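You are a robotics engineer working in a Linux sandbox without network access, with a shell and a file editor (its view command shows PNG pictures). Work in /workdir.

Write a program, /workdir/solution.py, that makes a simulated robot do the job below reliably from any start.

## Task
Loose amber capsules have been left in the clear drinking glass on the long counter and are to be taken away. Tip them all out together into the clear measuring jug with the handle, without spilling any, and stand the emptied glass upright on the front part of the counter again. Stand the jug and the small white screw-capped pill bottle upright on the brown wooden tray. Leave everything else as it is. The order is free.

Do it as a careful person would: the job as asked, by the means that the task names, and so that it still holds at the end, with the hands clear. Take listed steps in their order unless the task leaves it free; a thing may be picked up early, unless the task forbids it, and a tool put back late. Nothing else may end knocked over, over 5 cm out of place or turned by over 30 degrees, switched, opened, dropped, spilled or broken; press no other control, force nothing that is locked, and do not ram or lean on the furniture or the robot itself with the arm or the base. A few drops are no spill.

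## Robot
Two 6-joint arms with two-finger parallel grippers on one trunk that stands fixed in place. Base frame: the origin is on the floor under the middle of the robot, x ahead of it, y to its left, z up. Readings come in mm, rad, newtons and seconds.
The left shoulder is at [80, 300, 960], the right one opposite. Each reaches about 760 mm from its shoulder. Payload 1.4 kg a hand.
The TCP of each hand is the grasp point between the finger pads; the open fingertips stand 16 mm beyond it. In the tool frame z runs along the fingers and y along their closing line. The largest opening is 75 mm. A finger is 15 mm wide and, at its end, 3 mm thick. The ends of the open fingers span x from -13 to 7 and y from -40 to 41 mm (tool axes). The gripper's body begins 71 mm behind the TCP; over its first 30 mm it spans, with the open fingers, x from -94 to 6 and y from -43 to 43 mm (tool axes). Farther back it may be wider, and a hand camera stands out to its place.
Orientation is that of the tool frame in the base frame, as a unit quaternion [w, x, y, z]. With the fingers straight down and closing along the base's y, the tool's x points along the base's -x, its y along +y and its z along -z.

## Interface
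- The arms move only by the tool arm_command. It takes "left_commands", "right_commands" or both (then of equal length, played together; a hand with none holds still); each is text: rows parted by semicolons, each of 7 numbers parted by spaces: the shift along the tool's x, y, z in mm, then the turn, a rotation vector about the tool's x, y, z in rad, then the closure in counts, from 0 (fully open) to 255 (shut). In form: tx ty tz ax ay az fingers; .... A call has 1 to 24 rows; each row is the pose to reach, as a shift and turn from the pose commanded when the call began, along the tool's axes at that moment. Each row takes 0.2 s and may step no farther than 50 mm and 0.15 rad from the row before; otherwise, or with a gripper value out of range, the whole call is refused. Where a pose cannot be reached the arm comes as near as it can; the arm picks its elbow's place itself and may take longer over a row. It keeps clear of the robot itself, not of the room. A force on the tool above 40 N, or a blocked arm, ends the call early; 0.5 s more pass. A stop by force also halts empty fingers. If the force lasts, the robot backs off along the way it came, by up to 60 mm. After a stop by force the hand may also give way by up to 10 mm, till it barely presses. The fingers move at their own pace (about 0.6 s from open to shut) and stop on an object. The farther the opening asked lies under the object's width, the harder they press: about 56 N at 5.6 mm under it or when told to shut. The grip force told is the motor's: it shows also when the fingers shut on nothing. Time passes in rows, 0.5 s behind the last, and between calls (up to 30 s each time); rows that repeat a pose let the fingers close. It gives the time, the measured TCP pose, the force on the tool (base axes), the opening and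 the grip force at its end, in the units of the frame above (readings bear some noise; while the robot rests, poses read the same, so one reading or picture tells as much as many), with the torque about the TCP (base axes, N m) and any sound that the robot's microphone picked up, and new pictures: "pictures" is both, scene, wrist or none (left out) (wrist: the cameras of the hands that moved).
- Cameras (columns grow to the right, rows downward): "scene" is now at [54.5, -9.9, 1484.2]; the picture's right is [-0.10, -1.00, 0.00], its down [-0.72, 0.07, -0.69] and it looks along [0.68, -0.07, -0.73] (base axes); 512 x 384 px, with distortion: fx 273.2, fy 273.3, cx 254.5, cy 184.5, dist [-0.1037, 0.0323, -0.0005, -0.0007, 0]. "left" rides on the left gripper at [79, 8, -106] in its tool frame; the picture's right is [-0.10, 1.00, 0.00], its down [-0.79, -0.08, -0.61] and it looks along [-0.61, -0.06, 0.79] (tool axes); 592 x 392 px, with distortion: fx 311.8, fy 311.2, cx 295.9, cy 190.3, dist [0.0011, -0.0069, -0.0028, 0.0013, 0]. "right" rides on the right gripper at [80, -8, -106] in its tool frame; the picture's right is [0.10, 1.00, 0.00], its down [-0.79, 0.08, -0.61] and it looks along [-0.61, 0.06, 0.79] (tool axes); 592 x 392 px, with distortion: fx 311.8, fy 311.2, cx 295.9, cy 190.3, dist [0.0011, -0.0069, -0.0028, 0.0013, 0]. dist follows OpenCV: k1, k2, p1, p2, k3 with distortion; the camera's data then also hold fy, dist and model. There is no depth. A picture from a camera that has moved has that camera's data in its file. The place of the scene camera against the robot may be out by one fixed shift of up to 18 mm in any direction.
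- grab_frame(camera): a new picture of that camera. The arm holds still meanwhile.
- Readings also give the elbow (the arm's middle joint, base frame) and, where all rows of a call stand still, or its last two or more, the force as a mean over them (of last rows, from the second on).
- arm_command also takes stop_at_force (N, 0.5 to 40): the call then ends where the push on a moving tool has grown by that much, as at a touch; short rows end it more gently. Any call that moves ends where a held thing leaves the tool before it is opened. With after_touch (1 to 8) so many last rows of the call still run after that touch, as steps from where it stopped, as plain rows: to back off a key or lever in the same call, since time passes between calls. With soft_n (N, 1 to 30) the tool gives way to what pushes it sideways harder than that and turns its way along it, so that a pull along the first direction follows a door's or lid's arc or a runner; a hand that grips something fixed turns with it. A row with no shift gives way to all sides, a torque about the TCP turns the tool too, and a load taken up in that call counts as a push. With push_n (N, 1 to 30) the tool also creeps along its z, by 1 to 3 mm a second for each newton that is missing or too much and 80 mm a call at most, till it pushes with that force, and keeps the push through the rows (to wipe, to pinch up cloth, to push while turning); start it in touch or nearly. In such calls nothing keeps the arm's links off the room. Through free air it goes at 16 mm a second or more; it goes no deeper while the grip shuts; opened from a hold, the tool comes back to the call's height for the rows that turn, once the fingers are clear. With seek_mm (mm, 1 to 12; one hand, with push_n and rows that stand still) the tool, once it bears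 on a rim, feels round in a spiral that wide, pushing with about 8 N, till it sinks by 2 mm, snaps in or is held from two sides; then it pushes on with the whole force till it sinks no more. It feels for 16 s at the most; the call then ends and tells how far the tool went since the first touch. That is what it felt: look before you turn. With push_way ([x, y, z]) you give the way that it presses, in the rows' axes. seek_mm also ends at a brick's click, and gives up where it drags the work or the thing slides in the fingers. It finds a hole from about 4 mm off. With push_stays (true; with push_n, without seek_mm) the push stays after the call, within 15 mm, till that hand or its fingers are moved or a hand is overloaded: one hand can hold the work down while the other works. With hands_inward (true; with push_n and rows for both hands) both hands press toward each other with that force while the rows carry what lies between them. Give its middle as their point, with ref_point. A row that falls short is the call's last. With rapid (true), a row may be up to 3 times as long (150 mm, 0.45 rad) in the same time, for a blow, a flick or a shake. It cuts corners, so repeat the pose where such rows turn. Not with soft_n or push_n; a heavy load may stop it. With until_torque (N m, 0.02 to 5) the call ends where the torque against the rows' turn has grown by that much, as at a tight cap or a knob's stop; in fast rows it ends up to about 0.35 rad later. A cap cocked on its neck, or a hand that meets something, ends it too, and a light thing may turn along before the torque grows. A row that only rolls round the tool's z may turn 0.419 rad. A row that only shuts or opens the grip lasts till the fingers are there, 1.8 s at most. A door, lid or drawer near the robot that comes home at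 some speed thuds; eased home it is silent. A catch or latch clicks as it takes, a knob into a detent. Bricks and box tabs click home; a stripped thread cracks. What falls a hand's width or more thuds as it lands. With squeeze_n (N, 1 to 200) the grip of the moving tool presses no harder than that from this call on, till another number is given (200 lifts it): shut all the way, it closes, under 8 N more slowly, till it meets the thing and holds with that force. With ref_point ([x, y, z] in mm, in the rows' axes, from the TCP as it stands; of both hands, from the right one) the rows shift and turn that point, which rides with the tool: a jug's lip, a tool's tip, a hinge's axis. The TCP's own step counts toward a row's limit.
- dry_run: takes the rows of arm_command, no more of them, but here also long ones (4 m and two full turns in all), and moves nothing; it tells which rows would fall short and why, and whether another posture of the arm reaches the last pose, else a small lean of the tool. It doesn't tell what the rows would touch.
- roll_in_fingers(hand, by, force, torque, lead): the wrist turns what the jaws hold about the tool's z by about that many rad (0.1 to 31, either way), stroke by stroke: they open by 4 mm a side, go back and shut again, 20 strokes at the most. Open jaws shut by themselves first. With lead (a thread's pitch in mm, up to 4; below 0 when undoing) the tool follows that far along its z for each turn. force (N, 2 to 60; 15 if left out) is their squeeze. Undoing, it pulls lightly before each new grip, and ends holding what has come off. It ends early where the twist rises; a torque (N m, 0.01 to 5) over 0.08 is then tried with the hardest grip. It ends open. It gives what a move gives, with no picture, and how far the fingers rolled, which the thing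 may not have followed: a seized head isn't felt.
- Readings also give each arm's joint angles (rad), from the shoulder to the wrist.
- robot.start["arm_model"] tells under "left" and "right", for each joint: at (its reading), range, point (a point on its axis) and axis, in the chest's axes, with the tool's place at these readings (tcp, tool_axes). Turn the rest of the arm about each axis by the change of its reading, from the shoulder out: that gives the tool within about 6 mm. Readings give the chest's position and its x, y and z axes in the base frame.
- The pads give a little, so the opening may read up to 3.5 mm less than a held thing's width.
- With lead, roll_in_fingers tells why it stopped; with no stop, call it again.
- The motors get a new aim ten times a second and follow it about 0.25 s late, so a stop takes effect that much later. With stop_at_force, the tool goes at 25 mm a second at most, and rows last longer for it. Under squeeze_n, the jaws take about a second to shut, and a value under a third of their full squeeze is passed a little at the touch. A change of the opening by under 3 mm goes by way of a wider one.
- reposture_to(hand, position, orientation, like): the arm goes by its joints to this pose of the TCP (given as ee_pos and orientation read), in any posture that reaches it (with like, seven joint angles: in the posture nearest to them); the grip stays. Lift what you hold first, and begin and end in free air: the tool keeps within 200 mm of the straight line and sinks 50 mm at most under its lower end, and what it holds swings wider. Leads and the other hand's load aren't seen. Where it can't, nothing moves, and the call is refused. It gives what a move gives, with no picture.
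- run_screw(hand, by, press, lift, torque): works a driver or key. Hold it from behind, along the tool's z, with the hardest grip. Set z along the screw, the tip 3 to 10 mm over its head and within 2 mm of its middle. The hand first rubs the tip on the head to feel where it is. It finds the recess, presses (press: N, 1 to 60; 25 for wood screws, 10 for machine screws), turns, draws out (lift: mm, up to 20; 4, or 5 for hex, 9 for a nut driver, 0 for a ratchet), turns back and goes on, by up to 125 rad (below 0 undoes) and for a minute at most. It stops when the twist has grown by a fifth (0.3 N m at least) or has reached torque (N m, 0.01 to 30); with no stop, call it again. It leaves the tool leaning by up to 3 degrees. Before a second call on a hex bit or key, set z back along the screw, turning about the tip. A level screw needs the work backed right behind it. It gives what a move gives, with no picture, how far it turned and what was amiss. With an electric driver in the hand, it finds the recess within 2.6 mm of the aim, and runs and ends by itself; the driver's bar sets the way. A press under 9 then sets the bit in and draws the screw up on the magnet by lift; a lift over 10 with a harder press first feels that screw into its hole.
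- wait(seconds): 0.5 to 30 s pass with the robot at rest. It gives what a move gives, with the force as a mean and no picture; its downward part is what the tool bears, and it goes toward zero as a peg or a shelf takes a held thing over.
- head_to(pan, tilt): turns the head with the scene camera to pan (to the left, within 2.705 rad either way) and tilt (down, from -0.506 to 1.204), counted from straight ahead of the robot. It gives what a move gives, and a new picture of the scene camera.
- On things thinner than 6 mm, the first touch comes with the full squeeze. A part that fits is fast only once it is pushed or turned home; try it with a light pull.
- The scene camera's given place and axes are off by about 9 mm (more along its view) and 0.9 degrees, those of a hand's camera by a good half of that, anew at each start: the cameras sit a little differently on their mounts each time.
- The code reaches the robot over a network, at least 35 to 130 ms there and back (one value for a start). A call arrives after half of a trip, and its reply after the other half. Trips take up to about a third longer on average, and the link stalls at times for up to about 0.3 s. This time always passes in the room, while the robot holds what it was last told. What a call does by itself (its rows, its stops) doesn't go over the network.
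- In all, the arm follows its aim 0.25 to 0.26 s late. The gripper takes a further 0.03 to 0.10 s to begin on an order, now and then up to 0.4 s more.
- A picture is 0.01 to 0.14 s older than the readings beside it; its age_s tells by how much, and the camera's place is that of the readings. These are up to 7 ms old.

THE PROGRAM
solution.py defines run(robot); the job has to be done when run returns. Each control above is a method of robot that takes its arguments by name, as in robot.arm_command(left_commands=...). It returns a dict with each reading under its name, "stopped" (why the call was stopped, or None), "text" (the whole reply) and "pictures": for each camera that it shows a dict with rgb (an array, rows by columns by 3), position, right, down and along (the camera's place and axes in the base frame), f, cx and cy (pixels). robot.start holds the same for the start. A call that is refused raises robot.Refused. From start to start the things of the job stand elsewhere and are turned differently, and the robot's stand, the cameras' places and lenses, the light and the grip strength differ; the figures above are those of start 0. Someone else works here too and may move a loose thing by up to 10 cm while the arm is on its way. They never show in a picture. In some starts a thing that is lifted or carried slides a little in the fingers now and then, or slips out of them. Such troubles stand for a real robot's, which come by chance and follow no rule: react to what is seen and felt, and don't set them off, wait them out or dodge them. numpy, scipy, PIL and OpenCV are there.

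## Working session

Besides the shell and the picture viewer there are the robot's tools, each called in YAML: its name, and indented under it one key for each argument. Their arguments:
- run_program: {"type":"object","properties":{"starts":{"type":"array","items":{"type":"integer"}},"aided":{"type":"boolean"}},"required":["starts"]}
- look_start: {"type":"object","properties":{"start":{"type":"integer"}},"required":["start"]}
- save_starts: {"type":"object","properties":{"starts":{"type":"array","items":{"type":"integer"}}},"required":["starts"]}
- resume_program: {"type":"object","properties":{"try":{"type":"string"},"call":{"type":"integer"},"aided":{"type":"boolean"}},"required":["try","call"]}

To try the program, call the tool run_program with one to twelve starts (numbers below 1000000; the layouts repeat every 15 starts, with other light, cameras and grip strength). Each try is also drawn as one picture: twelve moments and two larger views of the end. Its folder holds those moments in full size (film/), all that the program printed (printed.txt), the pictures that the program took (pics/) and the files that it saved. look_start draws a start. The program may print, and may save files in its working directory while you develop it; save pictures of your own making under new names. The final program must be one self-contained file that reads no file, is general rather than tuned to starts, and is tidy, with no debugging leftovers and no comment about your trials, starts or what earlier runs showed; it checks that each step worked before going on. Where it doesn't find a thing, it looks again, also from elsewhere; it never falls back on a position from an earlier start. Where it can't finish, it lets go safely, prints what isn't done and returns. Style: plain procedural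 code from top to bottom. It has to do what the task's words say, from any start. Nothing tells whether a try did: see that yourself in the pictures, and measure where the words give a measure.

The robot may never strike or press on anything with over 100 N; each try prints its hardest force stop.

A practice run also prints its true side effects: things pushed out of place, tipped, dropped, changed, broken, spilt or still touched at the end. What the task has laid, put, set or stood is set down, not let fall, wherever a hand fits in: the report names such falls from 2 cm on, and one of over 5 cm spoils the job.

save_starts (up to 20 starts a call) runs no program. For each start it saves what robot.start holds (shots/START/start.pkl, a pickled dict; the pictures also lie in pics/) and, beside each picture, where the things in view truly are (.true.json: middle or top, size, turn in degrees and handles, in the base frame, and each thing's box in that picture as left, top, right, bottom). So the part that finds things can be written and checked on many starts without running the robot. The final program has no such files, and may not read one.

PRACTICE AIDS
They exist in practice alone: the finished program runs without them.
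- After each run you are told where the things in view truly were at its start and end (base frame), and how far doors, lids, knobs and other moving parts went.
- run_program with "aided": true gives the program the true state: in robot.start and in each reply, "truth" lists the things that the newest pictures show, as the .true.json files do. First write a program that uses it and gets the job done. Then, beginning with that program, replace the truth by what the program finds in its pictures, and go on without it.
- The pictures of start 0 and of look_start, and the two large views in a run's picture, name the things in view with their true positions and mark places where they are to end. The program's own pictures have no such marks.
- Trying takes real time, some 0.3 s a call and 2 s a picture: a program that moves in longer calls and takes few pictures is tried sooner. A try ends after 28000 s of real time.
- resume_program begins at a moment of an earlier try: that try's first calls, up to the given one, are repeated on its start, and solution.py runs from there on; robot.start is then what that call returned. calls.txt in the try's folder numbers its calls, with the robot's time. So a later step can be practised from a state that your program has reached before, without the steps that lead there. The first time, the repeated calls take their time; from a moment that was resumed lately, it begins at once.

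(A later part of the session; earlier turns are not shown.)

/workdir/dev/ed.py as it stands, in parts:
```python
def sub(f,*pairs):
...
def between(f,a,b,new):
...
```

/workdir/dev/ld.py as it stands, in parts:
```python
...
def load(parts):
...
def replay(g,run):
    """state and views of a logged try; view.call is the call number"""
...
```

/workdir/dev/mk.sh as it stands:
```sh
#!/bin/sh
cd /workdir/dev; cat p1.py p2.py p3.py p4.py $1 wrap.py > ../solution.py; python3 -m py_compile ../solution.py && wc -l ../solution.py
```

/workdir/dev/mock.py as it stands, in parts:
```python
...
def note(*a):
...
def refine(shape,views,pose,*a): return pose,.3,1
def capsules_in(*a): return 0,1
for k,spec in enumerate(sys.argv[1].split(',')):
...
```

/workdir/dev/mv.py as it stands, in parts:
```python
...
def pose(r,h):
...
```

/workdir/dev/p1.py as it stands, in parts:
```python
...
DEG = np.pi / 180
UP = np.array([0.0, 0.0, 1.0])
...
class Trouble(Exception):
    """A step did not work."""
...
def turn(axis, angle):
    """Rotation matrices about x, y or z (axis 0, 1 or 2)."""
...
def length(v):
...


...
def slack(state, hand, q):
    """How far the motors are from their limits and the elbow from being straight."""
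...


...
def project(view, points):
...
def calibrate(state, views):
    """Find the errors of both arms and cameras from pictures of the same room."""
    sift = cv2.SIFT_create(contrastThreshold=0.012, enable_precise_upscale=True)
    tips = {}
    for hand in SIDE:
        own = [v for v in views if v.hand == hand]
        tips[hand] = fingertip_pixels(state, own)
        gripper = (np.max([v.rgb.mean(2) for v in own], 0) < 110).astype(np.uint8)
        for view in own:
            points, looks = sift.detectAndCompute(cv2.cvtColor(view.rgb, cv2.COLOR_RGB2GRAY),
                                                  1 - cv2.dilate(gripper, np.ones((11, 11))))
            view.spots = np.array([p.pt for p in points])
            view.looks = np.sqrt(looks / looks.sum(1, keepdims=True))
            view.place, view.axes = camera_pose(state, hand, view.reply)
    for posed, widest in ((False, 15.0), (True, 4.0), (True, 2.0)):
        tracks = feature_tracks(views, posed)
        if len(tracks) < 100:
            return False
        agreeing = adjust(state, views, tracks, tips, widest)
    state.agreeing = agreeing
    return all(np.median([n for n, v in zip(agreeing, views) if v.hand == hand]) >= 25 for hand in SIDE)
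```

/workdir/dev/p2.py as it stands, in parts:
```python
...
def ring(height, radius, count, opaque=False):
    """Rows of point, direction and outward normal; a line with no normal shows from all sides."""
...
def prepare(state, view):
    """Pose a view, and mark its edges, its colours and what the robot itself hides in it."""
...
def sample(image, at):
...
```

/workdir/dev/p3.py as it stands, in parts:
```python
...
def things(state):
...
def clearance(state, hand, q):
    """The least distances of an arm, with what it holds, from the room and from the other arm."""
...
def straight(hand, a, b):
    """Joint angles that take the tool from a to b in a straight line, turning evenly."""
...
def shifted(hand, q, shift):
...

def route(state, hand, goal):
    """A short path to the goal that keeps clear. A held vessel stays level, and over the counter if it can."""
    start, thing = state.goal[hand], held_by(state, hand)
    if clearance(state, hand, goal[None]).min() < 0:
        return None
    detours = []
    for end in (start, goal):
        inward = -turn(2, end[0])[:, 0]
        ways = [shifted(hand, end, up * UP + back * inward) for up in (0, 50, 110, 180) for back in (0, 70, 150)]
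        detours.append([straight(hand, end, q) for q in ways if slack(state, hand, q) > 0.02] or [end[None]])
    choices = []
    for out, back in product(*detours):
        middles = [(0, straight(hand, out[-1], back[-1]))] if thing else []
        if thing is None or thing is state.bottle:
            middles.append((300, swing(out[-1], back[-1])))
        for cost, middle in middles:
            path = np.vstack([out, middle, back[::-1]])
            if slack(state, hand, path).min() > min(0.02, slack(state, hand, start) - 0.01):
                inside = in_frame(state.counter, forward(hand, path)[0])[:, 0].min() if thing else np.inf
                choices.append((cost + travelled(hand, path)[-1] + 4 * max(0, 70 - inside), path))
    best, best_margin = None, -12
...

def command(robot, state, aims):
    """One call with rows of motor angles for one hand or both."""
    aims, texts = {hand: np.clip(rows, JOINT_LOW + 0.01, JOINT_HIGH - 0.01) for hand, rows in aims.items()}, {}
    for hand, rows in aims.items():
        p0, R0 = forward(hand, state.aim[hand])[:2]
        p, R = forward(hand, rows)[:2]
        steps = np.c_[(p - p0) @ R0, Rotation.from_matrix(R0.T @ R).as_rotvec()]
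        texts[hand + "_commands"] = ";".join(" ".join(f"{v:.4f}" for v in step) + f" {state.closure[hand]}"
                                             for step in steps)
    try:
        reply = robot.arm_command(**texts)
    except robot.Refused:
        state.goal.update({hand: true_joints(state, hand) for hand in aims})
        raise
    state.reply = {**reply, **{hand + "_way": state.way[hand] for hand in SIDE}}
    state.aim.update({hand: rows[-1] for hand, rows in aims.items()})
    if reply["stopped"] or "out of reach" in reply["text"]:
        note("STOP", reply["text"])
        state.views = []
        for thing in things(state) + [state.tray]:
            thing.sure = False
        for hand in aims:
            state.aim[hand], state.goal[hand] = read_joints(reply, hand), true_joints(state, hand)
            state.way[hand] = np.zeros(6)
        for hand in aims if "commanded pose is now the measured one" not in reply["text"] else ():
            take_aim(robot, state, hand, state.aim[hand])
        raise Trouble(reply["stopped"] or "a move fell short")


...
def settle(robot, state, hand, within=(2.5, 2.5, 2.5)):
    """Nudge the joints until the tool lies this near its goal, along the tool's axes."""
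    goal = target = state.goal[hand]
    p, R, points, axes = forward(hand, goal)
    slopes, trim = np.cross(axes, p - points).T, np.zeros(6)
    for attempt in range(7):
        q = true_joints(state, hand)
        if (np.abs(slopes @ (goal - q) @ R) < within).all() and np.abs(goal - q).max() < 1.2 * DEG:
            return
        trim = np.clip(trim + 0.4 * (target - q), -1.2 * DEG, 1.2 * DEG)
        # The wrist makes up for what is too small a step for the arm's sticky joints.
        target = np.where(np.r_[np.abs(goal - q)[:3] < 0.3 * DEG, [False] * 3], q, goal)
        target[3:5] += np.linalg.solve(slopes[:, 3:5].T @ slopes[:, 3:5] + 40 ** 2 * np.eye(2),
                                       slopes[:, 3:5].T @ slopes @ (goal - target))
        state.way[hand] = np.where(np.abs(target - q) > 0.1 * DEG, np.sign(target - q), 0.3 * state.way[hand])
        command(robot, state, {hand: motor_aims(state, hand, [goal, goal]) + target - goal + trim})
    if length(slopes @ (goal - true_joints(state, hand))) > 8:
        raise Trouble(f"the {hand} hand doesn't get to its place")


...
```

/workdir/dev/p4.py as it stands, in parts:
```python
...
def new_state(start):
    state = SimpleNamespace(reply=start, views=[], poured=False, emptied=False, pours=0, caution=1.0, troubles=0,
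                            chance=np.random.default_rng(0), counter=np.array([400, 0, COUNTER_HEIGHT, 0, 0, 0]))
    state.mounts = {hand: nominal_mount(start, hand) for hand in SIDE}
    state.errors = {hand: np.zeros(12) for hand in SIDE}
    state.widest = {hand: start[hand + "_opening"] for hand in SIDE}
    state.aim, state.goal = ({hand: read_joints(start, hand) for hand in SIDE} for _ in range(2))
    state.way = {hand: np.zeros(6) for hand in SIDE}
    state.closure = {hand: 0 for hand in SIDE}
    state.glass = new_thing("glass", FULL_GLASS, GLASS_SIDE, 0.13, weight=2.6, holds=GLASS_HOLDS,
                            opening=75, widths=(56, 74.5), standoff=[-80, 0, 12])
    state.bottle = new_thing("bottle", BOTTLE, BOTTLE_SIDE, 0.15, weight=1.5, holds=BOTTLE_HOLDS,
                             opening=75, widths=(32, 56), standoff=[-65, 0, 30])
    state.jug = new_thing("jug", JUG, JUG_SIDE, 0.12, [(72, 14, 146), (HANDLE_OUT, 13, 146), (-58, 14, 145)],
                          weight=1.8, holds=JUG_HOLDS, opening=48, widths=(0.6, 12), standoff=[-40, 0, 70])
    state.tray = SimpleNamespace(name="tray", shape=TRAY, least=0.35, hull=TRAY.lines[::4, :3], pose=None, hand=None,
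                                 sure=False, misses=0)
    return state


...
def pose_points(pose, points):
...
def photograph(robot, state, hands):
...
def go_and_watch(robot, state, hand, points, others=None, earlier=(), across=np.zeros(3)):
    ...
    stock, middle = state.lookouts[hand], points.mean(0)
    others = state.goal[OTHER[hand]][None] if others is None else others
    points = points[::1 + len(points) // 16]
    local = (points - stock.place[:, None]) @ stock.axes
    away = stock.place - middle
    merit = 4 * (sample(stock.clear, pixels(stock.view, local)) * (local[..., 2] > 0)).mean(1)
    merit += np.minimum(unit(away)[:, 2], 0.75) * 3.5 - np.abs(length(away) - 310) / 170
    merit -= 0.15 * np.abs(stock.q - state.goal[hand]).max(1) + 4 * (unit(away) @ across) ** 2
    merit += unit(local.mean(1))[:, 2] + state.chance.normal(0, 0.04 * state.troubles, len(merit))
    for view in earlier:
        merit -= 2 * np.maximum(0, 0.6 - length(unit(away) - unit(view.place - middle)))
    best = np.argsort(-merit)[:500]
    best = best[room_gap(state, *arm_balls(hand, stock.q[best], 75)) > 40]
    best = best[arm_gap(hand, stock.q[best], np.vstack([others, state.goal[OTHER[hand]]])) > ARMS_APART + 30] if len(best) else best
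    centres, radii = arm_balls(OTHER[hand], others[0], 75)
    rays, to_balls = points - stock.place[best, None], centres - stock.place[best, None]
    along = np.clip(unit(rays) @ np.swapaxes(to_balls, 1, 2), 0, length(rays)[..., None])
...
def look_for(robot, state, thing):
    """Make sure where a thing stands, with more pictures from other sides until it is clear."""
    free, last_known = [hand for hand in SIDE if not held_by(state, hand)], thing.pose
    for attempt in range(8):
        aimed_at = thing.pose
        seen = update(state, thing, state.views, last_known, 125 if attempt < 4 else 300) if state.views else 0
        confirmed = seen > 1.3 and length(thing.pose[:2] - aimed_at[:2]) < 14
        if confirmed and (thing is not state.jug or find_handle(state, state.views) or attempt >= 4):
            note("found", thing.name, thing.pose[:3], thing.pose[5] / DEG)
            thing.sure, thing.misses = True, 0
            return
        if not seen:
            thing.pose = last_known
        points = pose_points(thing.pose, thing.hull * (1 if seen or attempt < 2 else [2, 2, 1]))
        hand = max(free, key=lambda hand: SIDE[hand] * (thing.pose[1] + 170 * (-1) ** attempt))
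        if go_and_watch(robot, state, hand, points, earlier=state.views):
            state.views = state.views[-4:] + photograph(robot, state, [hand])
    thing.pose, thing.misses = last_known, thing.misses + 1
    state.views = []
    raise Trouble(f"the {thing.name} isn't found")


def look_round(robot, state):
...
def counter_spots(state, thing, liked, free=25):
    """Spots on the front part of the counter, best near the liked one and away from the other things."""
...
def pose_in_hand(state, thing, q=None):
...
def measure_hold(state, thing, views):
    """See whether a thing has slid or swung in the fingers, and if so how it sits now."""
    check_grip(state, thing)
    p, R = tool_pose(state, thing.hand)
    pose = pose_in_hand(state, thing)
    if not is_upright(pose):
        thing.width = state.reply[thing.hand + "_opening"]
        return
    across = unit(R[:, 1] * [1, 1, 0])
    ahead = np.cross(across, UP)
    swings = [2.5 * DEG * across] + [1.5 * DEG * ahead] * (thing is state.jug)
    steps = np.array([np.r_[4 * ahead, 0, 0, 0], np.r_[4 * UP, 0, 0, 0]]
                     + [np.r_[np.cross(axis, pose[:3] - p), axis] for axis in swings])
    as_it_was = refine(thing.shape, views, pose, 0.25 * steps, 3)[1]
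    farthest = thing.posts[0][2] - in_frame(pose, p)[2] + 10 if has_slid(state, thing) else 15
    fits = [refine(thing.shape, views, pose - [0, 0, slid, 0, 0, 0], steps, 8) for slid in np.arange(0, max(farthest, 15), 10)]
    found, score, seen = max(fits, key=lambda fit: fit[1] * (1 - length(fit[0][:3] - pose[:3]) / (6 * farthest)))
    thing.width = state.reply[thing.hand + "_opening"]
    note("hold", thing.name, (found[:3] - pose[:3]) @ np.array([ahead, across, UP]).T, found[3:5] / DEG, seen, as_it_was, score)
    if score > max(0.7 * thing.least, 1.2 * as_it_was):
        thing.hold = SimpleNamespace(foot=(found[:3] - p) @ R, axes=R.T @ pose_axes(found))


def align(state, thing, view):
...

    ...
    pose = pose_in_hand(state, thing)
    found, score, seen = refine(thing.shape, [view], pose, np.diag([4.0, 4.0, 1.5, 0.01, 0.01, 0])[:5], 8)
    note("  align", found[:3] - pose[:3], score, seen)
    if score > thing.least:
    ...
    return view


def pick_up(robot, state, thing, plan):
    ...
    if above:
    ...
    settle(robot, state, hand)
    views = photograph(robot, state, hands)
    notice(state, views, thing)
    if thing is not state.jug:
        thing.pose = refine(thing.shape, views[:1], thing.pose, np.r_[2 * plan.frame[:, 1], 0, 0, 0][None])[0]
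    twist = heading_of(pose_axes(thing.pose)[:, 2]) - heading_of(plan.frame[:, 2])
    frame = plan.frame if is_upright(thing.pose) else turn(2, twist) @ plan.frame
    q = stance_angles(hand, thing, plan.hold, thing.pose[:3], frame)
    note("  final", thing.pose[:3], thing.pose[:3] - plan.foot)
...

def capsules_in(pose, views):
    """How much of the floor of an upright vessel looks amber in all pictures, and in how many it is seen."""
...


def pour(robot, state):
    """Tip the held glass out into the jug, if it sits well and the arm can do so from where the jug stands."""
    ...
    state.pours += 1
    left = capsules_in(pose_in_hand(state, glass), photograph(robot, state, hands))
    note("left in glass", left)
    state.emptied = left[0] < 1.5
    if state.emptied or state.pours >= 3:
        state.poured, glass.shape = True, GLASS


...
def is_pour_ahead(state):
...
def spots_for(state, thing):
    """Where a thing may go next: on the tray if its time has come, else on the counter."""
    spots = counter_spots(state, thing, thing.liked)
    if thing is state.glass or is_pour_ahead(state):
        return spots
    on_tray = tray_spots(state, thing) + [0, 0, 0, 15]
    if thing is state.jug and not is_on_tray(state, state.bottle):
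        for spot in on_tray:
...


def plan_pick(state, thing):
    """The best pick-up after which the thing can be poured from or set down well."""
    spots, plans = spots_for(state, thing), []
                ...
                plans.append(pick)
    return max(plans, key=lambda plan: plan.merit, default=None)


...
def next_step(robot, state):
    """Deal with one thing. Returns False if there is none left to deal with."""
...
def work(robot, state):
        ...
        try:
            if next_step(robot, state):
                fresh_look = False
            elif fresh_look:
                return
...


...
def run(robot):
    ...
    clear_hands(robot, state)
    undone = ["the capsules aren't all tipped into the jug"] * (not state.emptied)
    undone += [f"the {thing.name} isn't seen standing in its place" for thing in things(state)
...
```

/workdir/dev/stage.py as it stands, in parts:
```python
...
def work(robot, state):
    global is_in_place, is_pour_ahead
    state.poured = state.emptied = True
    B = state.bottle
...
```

```bash
cd /workdir/dev; cat ed.py; for k in 1 2 3 4; do cp p$k.py p$k.bak2; done; cat > e1.py <<'EOF'
from ed import *
sub('p3.py','''def route(state, hand, goal):''','''def ways_out(state, hand, end):
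    """Up to a dozen clear, straight ways from a posture: up and towards the shoulder if they can be, else at random."""
    least = np.minimum(4, clearance(state, hand, end[None]) - 2)
    shifts = [(-back, 0, up) for up in (0, 50, 110, 180) for back in (0, 70, 150)]
    shifts += list(state.chance.uniform([-150, -130, 0], [30, 130, 180], (40, 3)))
    ways = [end[None]]
    for q in shifted(hand, end, np.array(shifts[1:]) @ turn(2, end[0]).T):
        if len(ways) < 12 and slack(state, hand, q) > 0.02:
            way = straight(hand, end, q)
            if (clearance(state, hand, way) > least).all():
                ways.append(way)
    return ways


def route(state, hand, goal):''',
'''    detours = []
    for end in (start, goal):
        inward = -turn(2, end[0])[:, 0]
        ways = [shifted(hand, end, up * UP + back * inward) for up in (0, 50, 110, 180) for back in (0, 70, 150)]
        detours.append([straight(hand, end, q) for q in ways if slack(state, hand, q) > 0.02] or [end[None]])
    choices = []
    for out, back in product(*detours):
''','''    choices = []
    for out, back in product(ways_out(state, hand, start), ways_out(state, hand, goal)):
''',
'''def command(robot, state, aims):''','''def doubt_places(state):
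    state.views = []
    for thing in things(state) + [state.tray]:
        thing.sure = False


def command(robot, state, aims):''',
'''        state.views = []
        for thing in things(state) + [state.tray]:
            thing.sure = False
        for hand in aims:''','''        doubt_places(state)
        for hand in aims:''',
'''> 8:
        raise Trouble(f"the {hand} hand doesn't''','''> 8:
        doubt_places(state)
        raise Trouble(f"the {hand} hand doesn't''')
sub('p4.py','''    """Where a thing may go next: on the tray if its time has come, else on the counter."""
    spots = counter_spots(state, thing, thing.liked)
    if thing is state.glass or is_pour_ahead(state):''','''    """Where a thing may go next: on the tray if its time has come, else on the counter.

    One that has given trouble again and again goes down nearby, to be picked up afresh."""
    stuck = thing.hand and state.troubles > 3
    spots = counter_spots(state, thing, pose_in_hand(state, thing) if stuck else thing.liked)
    if stuck or thing is state.glass or is_pour_ahead(state):''',
'''    """The best pick-up after which the thing can be poured from or set down well."""''','''    """The best pick-up after which the thing can be poured from or set down well. Later tries vary the choice."""''',
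'''    return max(plans, key=lambda plan: plan.merit, default=None)''','''    variety = 0.1 * max(thing.tries - 1, 0) ** 2
    return max(plans, key=lambda plan: plan.merit + state.chance.normal(0, variety), default=None)''',
'''            if next_step(robot, state):
                fresh_look = False
''','''            if next_step(robot, state):
                state.troubles, fresh_look = 0, False
''',
'''state.chance.normal(0, 0.04 * state.troubles''','''state.chance.normal(0, 0.08 * state.troubles''')
EOF
python3 e1.py; sed -i 's/^print(route(S,.right.,goal))/for k in range(6): t=time.time();r_=route(S,"right",goal);print(None if r_ is None else (len(r_),clearance(S,"right",r_).min(0)),time.time()-t)/' t49.py; python3 t49.py | sed -n 7,12p
```

```text
def sub(f,*pairs):
    s=open(f).read()
    for a,b in zip(pairs[::2],pairs[1::2]):
        assert s.count(a)==1,(f,a,s.count(a))
        s=s.replace(a,b)
    open(f,'w').write(s)
def between(f,a,b,new):
    s=open(f).read();assert s.count(a)==1,(a,s.count(a));i=s.index(a);j=s.index(b,i) if b else len(s);open(f,'w').write(s[:i]+new+s[j:])
(79, array([25.05, 66.42])) 4.872508764266968
(76, array([25.05, 56.53])) 3.0839598178863525
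(66, array([ 18.88, 118.1 ])) 3.9853739738464355
(75, array([25.05, 69.78])) 4.934253692626953
(82, array([25.05, 66.53])) 4.133220672607422
None 3.2574961185455322
```

```bash
cd /workdir/dev; cat > t50.py <<'EOF'
from ld import *
load('1234')
import re
for run in sorted(glob.glob('../runs/010_start*')+glob.glob('../runs/009_start*')):
    run=run.split('/')[-1]
    N=open(f'../runs/{run}/notes.txt').read()
    m=re.findall(r'#(\d+) left in glass (.*)',N);p=re.findall(r'#(\d+) pour \[(.*?)\]',N)
    if not m: continue
    S,V,log=replay(globals(),run);c=int(m[-1][0]);pose=np.r_[np.array(p[-1][1].split(),float),0,0,0]
    pts=pose_points(pose,np.vstack([ring(10,r,n)[:,:3] for r,n in((0,1),(12,6),(24,12),(36,18))]))
    out=[]
    for cc in (int(p[-1][0]),c):
        W=[prepare(S,v) for v in V if cc-1<=v.call<=cc]
        f=np.array([sample(v.colours,project(v,pts)[None])[0] for v in W])
        out.append((f[...,0].mean(1),f[...,3].mean(1)))
    print(run,m[-1][1],'before',*out[0],'after',*out[1])
EOF
python3 t50.py
```

```text
009_start10 [0.00 1.49] before [0. 0.] [0. 1.] after [0.   0.47] [0. 1.]
009_start11 [0.00 1.81] before [0. 0.] [0. 1.] after [0.   0.33] [0. 1.]
009_start12 [0.00 1.49] before [0. 0.] [0. 1.] after [0.   0.28] [0. 1.]
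009_start14 [0.00 1.20] before [0. 0.] [0. 1.] after [0.   0.28] [0. 1.]
009_start2 [0.00 1.46] before [0. 0.] [0. 1.] after [0.   0.46] [0. 1.]
009_start4 [0.00 1.66] before [0. 0.] [0. 1.] after [0.   0.44] [0. 1.]
009_start5 [0.00 1.78] before [0. 0.] [0. 1.] after [0.   0.27] [0. 1.]
009_start6 [0.00 1.62] before [0. 0.] [0. 1.] after [0.   0.38] [0. 1.]
010_start103 [0.00 1.55] before [0. 0.] [0. 1.] after [0.   0.46] [0. 1.]
010_start104 [0.00 1.45] before [0. 0.] [0. 1.] after [0.   0.37] [0. 1.]
010_start105 [0.00 1.57] before [0. 0.] [0. 1.] after [0.   0.18] [0. 1.]
010_start106 [0.00 1.68] before [0. 0.] [0. 1.] after [0.   0.36] [0. 1.]
010_start107 [0.00 1.48] before [0. 0.] [0. 1.] after [0.  0.5] [0. 1.]
010_start108 [0.00 1.13] before [0. 0.] [0. 1.] after [0.   0.34] [0. 1.]
010_start109 [0.00 1.63] before [0. 0.] [0. 1.] after [0.   0.56] [0. 1.]
010_start110 [0.00 1.32] before [0. 0.] [0. 1.] after [0.   0.17] [0. 1.]
010_start111 [0.00 1.57] before [0. 0.] [0. 1.] after [0.   0.42] [0. 1.]
010_start112 [0.00 1.46] before [0. 0.] [0. 1.] after [0.   0.37] [0. 1.]
010_start113 [0.00 1.23] before [0. 0.] [0.   0.97] after [0.   0.38] [0.   0.95]
010_start114 [0.00 1.12] before [0. 0.] [0. 1.] after [0.   0.16] [0. 1.]
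```

```bash
cd /workdir/dev; cat > e2.py <<'EOF'
from ed import *
between('p4.py','def capsules_in(pose, views):','def pour(robot, state):','''def amber_spots(pose, views, height, radius):
    """How amber some spots on a vessel's floor look in each picture, with the hidden ones masked."""
    points = pose_points(pose, np.vstack([ring(height, radius * k / 3, max(1, 6 * k))[:, :3] for k in range(4)]))
    found = np.array([sample(view.colours, project(view, points)[None])[0] for view in views])
    return np.ma.array(found[..., 0], mask=found[..., 3] < 0.5)


''')
sub('p4.py','''    left = capsules_in(pose_in_hand(state, glass), photograph(robot, state, hands))
    note("left in glass", left)
    state.emptied = left[0] < 1.5
    if state.emptied or state.pours >= 3:
''','''    views = photograph(robot, state, hands)
    in_glass = amber_spots(pose_in_hand(state, glass), views, 17, 21).min(0).filled(0).sum()
    in_jug = amber_spots(jug.pose, views, 10, 36).max(0).filled(0).sum()
    note("left in glass", in_glass, in_jug)
    state.all_in_jug = in_glass < 1.5 < in_jug
    if in_glass < 1.5 or state.pours >= 3:
''','poured=False, emptied=False,','poured=False, all_in_jug=False,',
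'''["the capsules aren't all tipped into the jug"] * (not state.emptied)''','''["the capsules aren't seen to be all in the jug"] * (not state.all_in_jug)''',
'''    found, score, seen = max(fits, key=lambda fit: fit[1] * (1 - length(fit[0][:3] - pose[:3]) / (6 * farthest)))
''','''    found, score = max(fits, key=lambda fit: fit[1] * (1 - length(fit[0][:3] - pose[:3]) / (6 * farthest)))[:2]
''','found[3:5] / DEG, seen, as_it_was, score)','found[3:5] / DEG, as_it_was, score)',
'''    found, score, seen = refine(thing.shape, [view], pose, np.diag([4.0, 4.0, 1.5, 0.01, 0.01, 0])[:5], 8)
    note("  align", found[:3] - pose[:3], score, seen)''','''    found, score = refine(thing.shape, [view], pose, np.diag([4.0, 4.0, 1.5, 0.01, 0.01, 0])[:5], 8)[:2]
    note("  align", found[:3] - pose[:3], score)''')
sub('p1.py','    state.agreeing = agreeing\n','')
sub('stage.py','state.poured = state.emptied = True','state.poured = state.all_in_jug = True')
sub('mock.py','def capsules_in(*a): return 0,1','def amber_spots(pose,views,h,r): return np.ma.array(np.ones((2,9))*(h<12))')
EOF
python3 e2.py; grep -n emptied *.py | grep -v "^e[0-9]"; ./mk.sh; timeout 550 python3 mock.py 9:bottle:0.1,14,8 | cut -c1-150
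```

```text
resume.py:6:    state.poured = state.emptied = True
1654 ../solution.py
== layout 9:bottle:0.1
pick glass left [ 0.99 -0.12  0.  ] [ -7.01  10.16  41.34 -20.5   -0.     0.  ] -2.5252233004665676
put glass left [425. 290. 860.] [ 1.   -0.03  0.  ] [ -1.57  -8.17  60.09 -20.92  -0.     0.  ] -0.8973912004291906
pick jug right [0.61 0.8  0.  ] [ 47.5   36.17 -20.    20.85   4.18  -7.78] 14.021044292830823
put jug right [ 497.42 -399.63  867.  ] [ 0.98 -0.22  0.  ] [-2.97  5.   20.94 11.39 -7.87  1.33] 14.4884750400231
pick bottle left [1.   0.04 0.  ] [14.88 19.83 22.35 -3.49 -9.92  7.86] 13.621115680742465
put bottle left [ 410.48 -184.43  867.  ] [ 0.59 -0.81  0.  ] [-54.11  40.91 -12.24   9.33  -0.     0.  ] 14.488475040013466
Trying again: left the tool
TROUBLE left the tool
pick bottle left [ 0.78 -0.62  0.  ] [ 26.44  16.45  26.87  11.33 -50.85  47.56] 12.971965136885697
put bottle left [ 430.29 -233.46  867.  ] [ 0.57 -0.82  0.  ] [-55.23  49.72 -22.85   4.13  -0.     0.  ] 14.578365333736699
All done.
calls 150 20s
== layout 14
pick jug left [ 0.55 -0.83  0.  ] [-26.23  34.6  -18.37  24.74 -23.66  23.84] -0.9871219139456637
put jug left [505.  50. 860.] [ 0.87 -0.49  0.  ] [-37.71  18.29   6.43  12.48   6.69  -0.43] -0.26352313834736496
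pick glass left [ 0.99 -0.1   0.  ] [ -5.82  19.99  28.21 -17.19   0.    -0.  ] -2.5598115254516003
put glass left [535. 250. 860.] [ 0.99 -0.1   0.  ] [ -6.01  15.34  34.65 -19.    -0.     0.  ] -0.5834999333866134
pick jug right [0.18 0.98 0.  ] [ 38.47  32.56 -21.08  42.32  27.17 -37.27] 14.062094225620413
put jug right [ 505.41 -336.03  867.  ] [ 1.   -0.08  0.  ] [ 4.8   9.98  9.84 26.44 -6.55  1.48] 14.760225926418144
pick bottle left [0.96 0.28 0.  ] [16.41  5.83 40.29 -8.12  0.   -0.  ] 14.13264064072941
put bottle left [ 476.63 -172.85  867.  ] [ 0.78 -0.62  0.  ] [-50.55  49.77 -27.96  16.81   9.38  -7.42] 14.825467074800567
All done.
calls 162 21s
== layout 8
pick glass left [ 0.99 -0.15  0.  ] [ -8.45  11.24  40.   -20.23  -0.     0.  ] -2.567997170443254
put glass left [455. 290. 860.] [ 1.   -0.03  0.  ] [ -1.45  -1.18  53.86 -21.68   0.    -0.  ] -0.6658849583657659
pick jug right [0.86 0.51 0.  ] [ 36.04  35.59 -19.07  20.5   -4.16   7.76] 14.516660217520583
put jug right [ 500.71 -364.52  867.  ] [ 0.99 -0.14  0.  ] [-18.28   4.32  21.67  11.34   7.94  -1.39] 14.891193142720015
pick bottle left [0.94 0.33 0.  ] [ 19.26  20.92  26.58 -16.5   -0.     0.  ] 14.218128588505513
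put bottle left [ 482.78 -159.64  867.  ] [ 0.68 -0.74  0.  ] [-47.39  43.64 -11.96  -0.67  -0.     0.  ] 14.951864159354468
All done.
calls 132 19s
```

```bash
cd /workdir; sed -i 's/state.emptied/state.all_in_jug/' dev/resume.py
```

```text
(no output)
```

run_program:
  starts: [200,201,202,203,204,205,206,207,208,209,210,211]
  aided: true

```text
start 200: the program ran to its end; ended at 443 s after 187 calls; force stops 0; side effects: none; picture: runs/013_start200/film.png
truly, at the start (base frame, mm): tooth glass middle [544.0, 208.0, 910.0], turned -145.0 degrees; measuring jug middle [554.0, 49.0, 932.0], turned -5.0 degrees; counter front top [540.0, 90.0, 860.0], turned -90.0 degrees; wooden tray middle [470.0, -305.0, 877.0], turned 85.0 degrees; pill bottle middle [546.0, 409.0, 908.0], turned -61.0 degrees; lid middle [546.0, 409.0, 950.0], turned -61.0 degrees; hairbrush middle [711.0, 320.0, 880.0], turned -85.0 degrees; counter top drawer middle [650.0, 90.0, 698.0], slid to 0.0 (shut 0.0, open 430.0); comb middle [815.0, 210.0, 862.0], turned -98.0 degrees; right counter door middle [440.0, -315.0, 477.0], turned to 0.0 degrees (shut 0.0, open 100.0); face cloth middle [740.0, -367.0, 871.0]
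truly, at the end (base frame, mm): tooth glass middle [527.0, 259.0, 910.0], turned -140.0 degrees; measuring jug middle [482.0, -358.0, 940.0], turned -44.0 degrees; counter front top [540.0, 90.0, 860.0], turned -90.0 degrees; wooden tray middle [470.0, -305.0, 877.0], turned 85.0 degrees; pill bottle middle [483.0, -200.0, 916.0], turned -131.0 degrees; lid middle [483.0, -200.0, 958.0], turned -131.0 degrees
truly, parts that move: counter top drawer slides from 0 (shut) to 430 (open) mm: 0 at the start, 0 to 0 on the way, 0 at the end; right counter door turns from 0 (shut) to 100 (open) degrees: 0 at the start, 0 to 0 on the way, 0 at the end; hair dryer switch slides from 0 (shut) to 14 (open) mm: -0 at the start, -0 to -0 on the way, -0 at the end; counter middle drawer slides from 0 (shut) to 430 (open) mm: 0 at the start, 0 to 0 on the way, 0 at the end; left counter door turns from 0 (shut) to 100 (open) degrees: 0 at the start, 0 to 0 on the way, 0 at the end
All done.
real 1289 s, cpu 146 s

start 201: the program ran to its end; ended at 579 s after 261 calls; force stops 0; side effects: none; picture: runs/013_start201/film.png
truly, at the start (base frame, mm): tooth glass middle [560.0, 193.0, 910.0], turned 105.0 degrees; measuring jug middle [531.0, 0.0, 932.0], turned -34.0 degrees; counter front top [540.0, 90.0, 860.0], turned -90.0 degrees; wooden tray middle [550.0, -337.0, 877.0], turned 99.0 degrees; pill bottle middle [547.0, 338.0, 908.0], turned -82.0 degrees; lid middle [547.0, 338.0, 950.0], turned -82.0 degrees; hairbrush middle [711.0, 320.0, 880.0], turned -85.0 degrees; face cloth middle [740.0, -367.0, 871.0]; counter top drawer middle [650.0, 90.0, 698.0], slid to 0.0 (shut 0.0, open 430.0); right counter door middle [440.0, -315.0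, 477.0], turned to 0.0 degrees (shut 0.0, open 100.0); toothbrush middle [805.0, -195.0, 868.0], turned -84.0 degrees; comb middle [815.0, 210.0, 862.0], turned -98.0 degrees; sponge middle [750.0, -30.0, 876.0]
truly, at the end (base frame, mm): tooth glass middle [551.0, 212.0, 910.0], turned 113.0 degrees; measuring jug middle [578.0, -439.0, 940.0], turned -57.0 degrees; counter front top [540.0, 90.0, 860.0], turned -90.0 degrees; wooden tray middle [550.0, -337.0, 877.0], turned 99.0 degrees; pill bottle middle [543.0, -257.0, 916.0], turned -139.0 degrees; lid middle [543.0, -257.0, 958.0], turned -139.0 degrees
truly, parts that move: counter top drawer slides from 0 (shut) to 430 (open) mm: 0 at the start, 0 to 0 on the way, 0 at the end; right counter door turns from 0 (shut) to 100 (open) degrees: 0 at the start, 0 to 0 on the way, 0 at the end; hair dryer switch slides from 0 (shut) to 14 (open) mm: -0 at the start, -0 to -0 on the way, -0 at the end; counter middle drawer slides from 0 (shut) to 430 (open) mm: 0 at the start, 0 to 0 on the way, 0 at the end
All done.
real 1602 s, cpu 195 s

start 202: the program ran to its end; ended at 386 s after 171 calls; force stops 0; side effects: none; picture: runs/013_start202/film.png
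truly, at the start (base frame, mm): tooth glass middle [487.0, 139.0, 910.0], turned -3.0 degrees; measuring jug middle [506.0, 11.0, 932.0], turned 171.0 degrees; counter front top [490.0, 90.0, 860.0], turned -90.0 degrees; wooden tray middle [470.0, -305.0, 877.0], turned -74.0 degrees; pill bottle middle [431.0, 411.0, 908.0], turned 3.0 degrees; lid middle [431.0, 411.0, 950.0], turned 3.0 degrees; hairbrush middle [661.0, 320.0, 880.0], turned -85.0 degrees; counter top drawer middle [600.0, 90.0, 698.0], slid to 0.0 (shut 0.0, open 430.0); comb middle [765.0, 210.0, 862.0], turned -98.0 degrees; face cloth middle [690.0, -367.0, 871.0]; right counter door middle [390.0, -315.0, 477.0], turned to 0.0 degrees (shut 0.0, open 100.0)
truly, at the end (base frame, mm): tooth glass middle [441.0, 176.0, 910.0], turned 0.0 degrees; measuring jug middle [477.0, -355.0, 940.0], turned 146.0 degrees; counter front top [490.0, 90.0, 860.0], turned -90.0 degrees; wooden tray middle [470.0, -305.0, 877.0], turned -74.0 degrees; pill bottle middle [444.0, -208.0, 916.0], turned -44.0 degrees; lid middle [444.0, -208.0, 958.0], turned -44.0 degrees
truly, parts that move: counter top drawer slides from 0 (shut) to 430 (open) mm: 0 at the start, 0 to 0 on the way, 0 at the end; right counter door turns from 0 (shut) to 100 (open) degrees: 0 at the start, 0 to 0 on the way, 0 at the end; hair dryer switch slides from 0 (shut) to 14 (open) mm: -0 at the start, -0 to -0 on the way, -0 at the end
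All done.
real 1221 s, cpu 144 s

start 203: the program ran to its end; ended at 394 s after 174 calls; force stops 0; side effects: none; picture: runs/013_start203/film.png
truly, at the start (base frame, mm): tooth glass middle [511.0, 233.0, 910.0], turned 161.0 degrees; measuring jug middle [495.0, 88.0, 932.0], turned -172.0 degrees; counter front top [540.0, 140.0, 860.0], turned -90.0 degrees; wooden tray middle [492.0, -265.0, 877.0], turned -85.0 degrees; pill bottle middle [538.0, 467.0, 908.0], turned -13.0 degrees; lid middle [538.0, 467.0, 950.0], turned -13.0 degrees; hairbrush middle [711.0, 370.0, 880.0], turned -85.0 degrees; counter top drawer middle [650.0, 140.0, 698.0], slid to 0.0 (shut 0.0, open 430.0); right counter door middle [440.0, -265.0, 477.0], turned to 0.0 degrees (shut 0.0, open 100.0); face cloth middle [740.0, -317.0, 871.0]
truly, at the end (base frame, mm): tooth glass middle [523.0, 291.0, 910.0], turned 168.0 degrees; measuring jug middle [491.0, -361.0, 940.0], turned 153.0 degrees; counter front top [540.0, 140.0, 860.0], turned -90.0 degrees; wooden tray middle [492.0, -265.0, 877.0], turned -85.0 degrees; pill bottle middle [487.0, -166.0, 916.0], turned -79.0 degrees; lid middle [487.0, -166.0, 958.0], turned -79.0 degrees
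truly, parts that move: counter top drawer slides from 0 (shut) to 430 (open) mm: 0 at the start, 0 to 0 on the way, 0 at the end; right counter door turns from 0 (shut) to 100 (open) degrees: 0 at the start, 0 to 0 on the way, 0 at the end; make-up mirror glass turns from -60 (shut) to 60 (open) degrees: -0 at the start, -0 to -0 on the way, -0 at the end; hair dryer switch slides from 0 (shut) to 14 (open) mm: -0 at the start, -0 to -0 on the way, -0 at the end; left counter door turns from 0 (shut) to 100 (open) degrees: 0 at the start, 0 to 0 on the way, 0 at the end
All done.
real 1267 s, cpu 148 s

start 204: the program ran to its end; ended at 481 s after 213 calls; force stops 0; side effects: none; picture: runs/013_start204/film.png
truly, at the start (base frame, mm): tooth glass middle [507.0, 245.0, 910.0], turned -171.0 degrees; measuring jug middle [497.0, 90.0, 932.0], turned -101.0 degrees; wooden tray middle [460.0, -307.0, 877.0], turned -68.0 degrees; pill bottle middle [539.0, 404.0, 908.0], turned 41.0 degrees; lid middle [539.0, 404.0, 950.0], turned 41.0 degrees; hairbrush middle [661.0, 370.0, 880.0], turned -85.0 degrees; counter top drawer middle [600.0, 140.0, 698.0], slid to 0.0 (shut 0.0, open 430.0); face cloth middle [690.0, -317.0, 871.0]; right counter door middle [390.0, -265.0, 477.0], turned to 0.0 degrees (shut 0.0, open 100.0)
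truly, at the end (base frame, mm): tooth glass middle [467.0, 241.0, 910.0], turned -173.0 degrees; measuring jug middle [488.0, -402.0, 940.0], turned -168.0 degrees; counter front top [490.0, 140.0, 860.0], turned -90.0 degrees; wooden tray middle [460.0, -307.0, 877.0], turned -68.0 degrees; pill bottle middle [432.0, -233.0, 916.0], turned -28.0 degrees; lid middle [432.0, -233.0, 958.0], turned -28.0 degrees
truly, parts that move: counter top drawer slides from 0 (shut) to 430 (open) mm: 0 at the start, 0 to 0 on the way, 0 at the end; right counter door turns from 0 (shut) to 100 (open) degrees: 0 at the start, 0 to 0 on the way, 0 at the end; hair dryer switch slides from 0 (shut) to 14 (open) mm: -0 at the start, -0 to -0 on the way, -0 at the end; counter middle drawer slides from 0 (shut) to 430 (open) mm: 0 at the start, 0 to 0 on the way, 0 at the end; make-up mirror glass turns from -60 (shut) to 60 (open) degrees: -0 at the start, -0 to -0 on the way, -0 at the end; toothbrush button slides from 0 (shut) to 2 (open) mm: -0 at the start, -0 to -0 on the way, -0 at the end; soap pump slides from 0 (shut) to 16 (open) mm: -0 at the start, -0 to -0 on the way, -0 at the end
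All done.
real 1385 s, cpu 161 s

start 205: the program ran to its end; ended at 376 s after 168 calls; force stops 0; side effects: none; picture: runs/013_start205/film.png
truly, at the start (base frame, mm): tooth glass middle [619.0, 200.0, 910.0], turned -19.0 degrees; measuring jug middle [581.0, 12.0, 932.0], turned -50.0 degrees; counter front top [590.0, 90.0, 860.0], turned -90.0 degrees; wooden tray middle [604.0, -204.0, 877.0], turned 3.0 degrees; pill bottle middle [597.0, 413.0, 908.0], turned 100.0 degrees; lid middle [597.0, 413.0, 950.0], turned 100.0 degrees; hairbrush middle [761.0, 320.0, 880.0], turned -85.0 degrees; counter top drawer middle [700.0, 90.0, 698.0], slid to 0.0 (shut 0.0, open 430.0); right counter door middle [490.0, -315.0, 477.0], turned to 0.0 degrees (shut 0.0, open 100.0)
truly, at the end (base frame, mm): tooth glass middle [570.0, 241.0, 910.0], turned -15.0 degrees; measuring jug middle [633.0, -215.0, 940.0], turned -113.0 degrees; counter front top [590.0, 90.0, 860.0], turned -90.0 degrees; wooden tray middle [604.0, -204.0, 877.0], turned 3.0 degrees; pill bottle middle [498.0, -212.0, 916.0], turned 37.0 degrees; lid middle [498.0, -212.0, 958.0], turned 37.0 degrees
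truly, parts that move: counter top drawer slides from 0 (shut) to 430 (open) mm: 0 at the start, 0 to 0 on the way, 0 at the end; right counter door turns from 0 (shut) to 100 (open) degrees: 0 at the start, 0 to 0 on the way, 0 at the end; hair dryer switch slides from 0 (shut) to 14 (open) mm: -0 at the start, -0 to -0 on the way, -0 at the end; soap pump slides from 0 (shut) to 16 (open) mm: -0 at the start, -0 to -0 on the way, -0 at the end; left counter door turns from 0 (shut) to 100 (open) degrees: 0 at the start, 0 to 0 on the way, 0 at the end
All done.
real 1175 s, cpu 132 s

start 206: the program ran to its end; ended at 374 s after 169 calls; force stops 0; side effects: none; picture: runs/013_start206/film.png
truly, at the start (base frame, mm): tooth glass middle [426.0, 201.0, 910.0], turned 68.0 degrees; measuring jug middle [478.0, 53.0, 932.0], turned -4.0 degrees; counter front top [490.0, 90.0, 860.0], turned -90.0 degrees; wooden tray middle [445.0, -229.0, 877.0], turned -76.0 degrees; pill bottle middle [458.0, 346.0, 908.0], turned 33.0 degrees; lid middle [458.0, 346.0, 950.0], turned 33.0 degrees; hairbrush middle [661.0, 320.0, 880.0], turned -85.0 degrees; face cloth middle [690.0, -367.0, 871.0]; counter top drawer middle [600.0, 90.0, 698.0], slid to 0.0 (shut 0.0, open 430.0); right counter door middle [390.0, -315.0, 477.0], turned to 0.0 degrees (shut 0.0, open 100.0)
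truly, at the end (base frame, mm): tooth glass middle [442.0, 197.0, 910.0], turned 67.0 degrees; measuring jug middle [484.0, -337.0, 940.0], turned -47.0 degrees; counter front top [490.0, 90.0, 860.0], turned -90.0 degrees; wooden tray middle [445.0, -229.0, 877.0], turned -76.0 degrees; pill bottle middle [423.0, -132.0, 916.0], turned -12.0 degrees; lid middle [423.0, -132.0, 958.0], turned -12.0 degrees
truly, parts that move: counter top drawer slides from 0 (shut) to 430 (open) mm: 0 at the start, 0 to 0 on the way, 0 at the end; right counter door turns from 0 (shut) to 100 (open) degrees: 0 at the start, 0 to 0 on the way, 0 at the end; hair dryer switch slides from 0 (shut) to 14 (open) mm: -0 at the start, -0 to -0 on the way, -0 at the end
All done.
real 1209 s, cpu 144 s

start 207: the program ran to its end; ended at 507 s after 228 calls; force stops 0; side effects: none; picture: runs/013_start207/film.png
truly, at the start (base frame, mm): tooth glass middle [529.0, 98.0, 910.0], turned 166.0 degrees; measuring jug middle [530.0, -68.0, 932.0], turned -97.0 degrees; counter front top [540.0, 40.0, 860.0], turned -90.0 degrees; wooden tray middle [530.0, -369.0, 877.0], turned 89.0 degrees; pill bottle middle [513.0, 402.0, 908.0], turned -178.0 degrees; lid middle [513.0, 402.0, 950.0], turned -178.0 degrees; hairbrush middle [711.0, 270.0, 880.0], turned -85.0 degrees; face cloth middle [740.0, -417.0, 871.0]; counter top drawer middle [650.0, 40.0, 698.0], slid to 0.0 (shut 0.0, open 430.0); toothbrush middle [805.0, -245.0, 868.0], turned -84.0 degrees; right counter door middle [440.0, -365.0, 477.0], turned to 0.0 degrees (shut 0.0, open 100.0); sponge middle [750.0, -80.0, 876.0]; left counter door middle [440.0, 445.0, 477.0], turned to 0.0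 degrees (shut 0.0, open 100.0); comb middle [815.0, 160.0, 862.0], turned -98.0 degrees
truly, at the end (base frame, mm): tooth glass middle [524.0, 170.0, 910.0], turned 167.0 degrees; measuring jug middle [516.0, -477.0, 940.0], turned -174.0 degrees; counter front top [540.0, 40.0, 860.0], turned -90.0 degrees; wooden tray middle [530.0, -369.0, 877.0], turned 89.0 degrees; pill bottle middle [533.0, -322.0, 916.0], turned 102.0 degrees; lid middle [533.0, -322.0, 958.0], turned 102.0 degrees
truly, parts that move: counter top drawer slides from 0 (shut) to 430 (open) mm: 0 at the start, 0 to 0 on the way, 0 at the end; right counter door turns from 0 (shut) to 100 (open) degrees: 0 at the start, 0 to 0 on the way, 0 at the end; left counter door turns from 0 (shut) to 100 (open) degrees: 0 at the start, 0 to 0 on the way, 0 at the end; hair dryer switch slides from 0 (shut) to 14 (open) mm: -0 at the start, -0 to -0 on the way, -0 at the end; make-up mirror glass turns from -60 (shut) to 60 (open) degrees: -0 at the start, -0 to -0 on the way, -0 at the end; counter middle drawer slides from 0 (shut) to 430 (open) mm: 0 at the start, 0 to 0 on the way, 0 at the end
All done.
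real 1481 s, cpu 178 s

start 208: the program ran to its end; ended at 464 s after 202 calls; force stops 0; side effects: none; picture: runs/013_start208/film.png
truly, at the start (base frame, mm): tooth glass middle [563.0, 240.0, 910.0], turned 102.0 degrees; measuring jug middle [521.0, 77.0, 932.0], turned 112.0 degrees; wooden tray middle [483.0, -282.0, 877.0], turned -100.0 degrees; pill bottle middle [557.0, 404.0, 908.0], turned -12.0 degrees; lid middle [557.0, 404.0, 950.0], turned -12.0 degrees; hairbrush middle [711.0, 370.0, 880.0], turned -85.0 degrees; counter top drawer middle [650.0, 140.0, 698.0], slid to 0.0 (shut 0.0, open 430.0); comb middle [815.0, 260.0, 862.0], turned -98.0 degrees; right counter door middle [440.0, -265.0, 477.0], turned to 0.0 degrees (shut 0.0, open 100.0); face cloth middle [740.0, -317.0, 871.0]; sponge middle [750.0, 20.0, 876.0]
truly, at the end (base frame, mm): tooth glass middle [489.0, 284.0, 910.0], turned 103.0 degrees; measuring jug middle [483.0, -351.0, 940.0], turned 45.0 degrees; counter front top [540.0, 140.0, 860.0], turned -90.0 degrees; wooden tray middle [483.0, -282.0, 877.0], turned -100.0 degrees; pill bottle middle [504.0, -183.0, 916.0], turned -58.0 degrees; lid middle [504.0, -183.0, 958.0], turned -58.0 degrees
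truly, parts that move: counter top drawer slides from 0 (shut) to 430 (open) mm: 0 at the start, 0 to 0 on the way, 0 at the end; right counter door turns from 0 (shut) to 100 (open) degrees: 0 at the start, 0 to 0 on the way, 0 at the end; hair dryer switch slides from 0 (shut) to 14 (open) mm: -0 at the start, -0 to -0 on the way, -0 at the end
Trying again: stopped in row 8 (right hand): the held thing left the tool; the commanded pose is now the measured one
All done.
real 1396 s, cpu 176 s

start 209: the program ran to its end; ended at 381 s after 170 calls; force stops 0; side effects: none; picture: runs/013_start209/film.png
truly, at the start (base frame, mm): tooth glass middle [560.0, 249.0, 910.0], turned -114.0 degrees; measuring jug middle [594.0, 51.0, 932.0], turned 99.0 degrees; counter front top [540.0, 140.0, 860.0], turned -90.0 degrees; wooden tray middle [495.0, -277.0, 877.0], turned -80.0 degrees; pill bottle middle [464.0, 419.0, 908.0], turned -99.0 degrees; lid middle [464.0, 419.0, 950.0], turned -99.0 degrees; hairbrush middle [711.0, 370.0, 880.0], turned -85.0 degrees; counter top drawer middle [650.0, 140.0, 698.0], slid to 0.0 (shut 0.0, open 430.0); comb middle [815.0, 260.0, 862.0], turned -98.0 degrees; right counter door middle [440.0, -265.0, 477.0], turned to 0.0 degrees (shut 0.0, open 100.0); face cloth middle [740.0, -317.0, 871.0]
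truly, at the end (base frame, mm): tooth glass middle [494.0, 247.0, 910.0], turned -112.0 degrees; measuring jug middle [517.0, -319.0, 940.0], turned 43.0 degrees; counter front top [540.0, 140.0, 860.0], turned -90.0 degrees; wooden tray middle [495.0, -277.0, 877.0], turned -80.0 degrees; pill bottle middle [479.0, -170.0, 916.0], turned -147.0 degrees; lid middle [479.0, -170.0, 958.0], turned -147.0 degrees
truly, parts that move: counter top drawer slides from 0 (shut) to 430 (open) mm: 0 at the start, 0 to 0 on the way, 0 at the end; right counter door turns from 0 (shut) to 100 (open) degrees: 0 at the start, 0 to 0 on the way, 0 at the end; hair dryer switch slides from 0 (shut) to 14 (open) mm: -0 at the start, -0 to -0 on the way, -0 at the end; counter middle drawer slides from 0 (shut) to 430 (open) mm: 0 at the start, 0 to 0 on the way, 0 at the end; make-up mirror glass turns from -60 (shut) to 60 (open) degrees: -0 at the start, -0 to -0 on the way, -0 at the end; left counter door turns from 0 (shut) to 100 (open) degrees: 0 at the start, 0 to 0 on the way, 0 at the end
All done.
real 1228 s, cpu 141 s

start 210: the program ran to its end; ended at 407 s after 179 calls; force stops 0; side effects: none; picture: runs/013_start210/film.png
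truly, at the start (base frame, mm): tooth glass middle [540.0, 190.0, 910.0], turned -90.0 degrees; measuring jug middle [557.0, 21.0, 932.0], turned -107.0 degrees; counter front top [540.0, 90.0, 860.0], turned -90.0 degrees; wooden tray middle [503.0, -324.0, 877.0], turned -80.0 degrees; pill bottle middle [452.0, 252.0, 908.0], turned -124.0 degrees; lid middle [452.0, 252.0, 950.0], turned -124.0 degrees; hairbrush middle [711.0, 320.0, 880.0], turned -85.0 degrees; right counter door middle [440.0, -315.0, 477.0], turned to 0.0 degrees (shut 0.0, open 100.0); face cloth middle [740.0, -367.0, 871.0]; counter top drawer middle [650.0, 90.0, 698.0], slid to 0.0 (shut 0.0, open 430.0)
truly, at the end (base frame, mm): tooth glass middle [522.0, 407.0, 910.0], turned -114.0 degrees; measuring jug middle [499.0, -349.0, 940.0], turned -169.0 degrees; counter front top [540.0, 90.0, 860.0], turned -90.0 degrees; wooden tray middle [503.0, -324.0, 877.0], turned -80.0 degrees; pill bottle middle [484.0, -201.0, 916.0], turned -167.0 degrees; lid middle [484.0, -201.0, 958.0], turned -167.0 degrees
truly, parts that move: right counter door turns from 0 (shut) to 100 (open) degrees: 0 at the start, 0 to 0 on the way, 0 at the end; counter top drawer slides from 0 (shut) to 430 (open) mm: 0 at the start, 0 to 0 on the way, 0 at the end; hair dryer switch slides from 0 (shut) to 14 (open) mm: -0 at the start, -0 to -0 on the way, -0 at the end; counter middle drawer slides from 0 (shut) to 430 (open) mm: 0 at the start, 0 to 0 on the way, 0 at the end; left counter door turns from 0 (shut) to 100 (open) degrees: 0 at the start, 0 to 0 on the way, 0 at the end
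All done.
real 1315 s, cpu 155 s

start 211: the program ran to its end; ended at 433 s after 183 calls; force stops 0; side effects: none; picture: runs/013_start211/film.png
truly, at the start (base frame, mm): tooth glass middle [487.0, 202.0, 910.0], turned -168.0 degrees; measuring jug middle [482.0, 78.0, 932.0], turned -177.0 degrees; counter front top [490.0, 140.0, 860.0], turned -90.0 degrees; wooden tray middle [459.0, -234.0, 877.0], turned 84.0 degrees; pill bottle middle [561.0, 463.0, 908.0], turned 177.0 degrees; lid middle [561.0, 463.0, 950.0], turned 177.0 degrees; hairbrush middle [661.0, 370.0, 880.0], turned -85.0 degrees; counter top drawer middle [600.0, 140.0, 698.0], slid to 0.0 (shut 0.0, open 430.0); face cloth middle [690.0, -317.0, 871.0]; right counter door middle [390.0, -265.0, 477.0], turned to 0.0 degrees (shut 0.0, open 100.0)
truly, at the end (base frame, mm): tooth glass middle [467.0, 281.0, 910.0], turned -158.0 degrees; measuring jug middle [437.0, -329.0, 940.0], turned 158.0 degrees; counter front top [490.0, 140.0, 860.0], turned -90.0 degrees; wooden tray middle [459.0, -234.0, 877.0], turned 84.0 degrees; pill bottle middle [481.0, -136.0, 916.0], turned 112.0 degrees; lid middle [481.0, -136.0, 958.0], turned 112.0 degrees
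truly, parts that move: counter top drawer slides from 0 (shut) to 430 (open) mm: 0 at the start, 0 to 0 on the way, 0 at the end; right counter door turns from 0 (shut) to 100 (open) degrees: 0 at the start, 0 to 0 on the way, 0 at the end; hair dryer switch slides from 0 (shut) to 14 (open) mm: -0 at the start, -0 to -0 on the way, -0 at the end; make-up mirror glass turns from -60 (shut) to 60 (open) degrees: -0 at the start, -0 to -0 on the way, -0 at the end
All done.
real 1327 s, cpu 150 s
```

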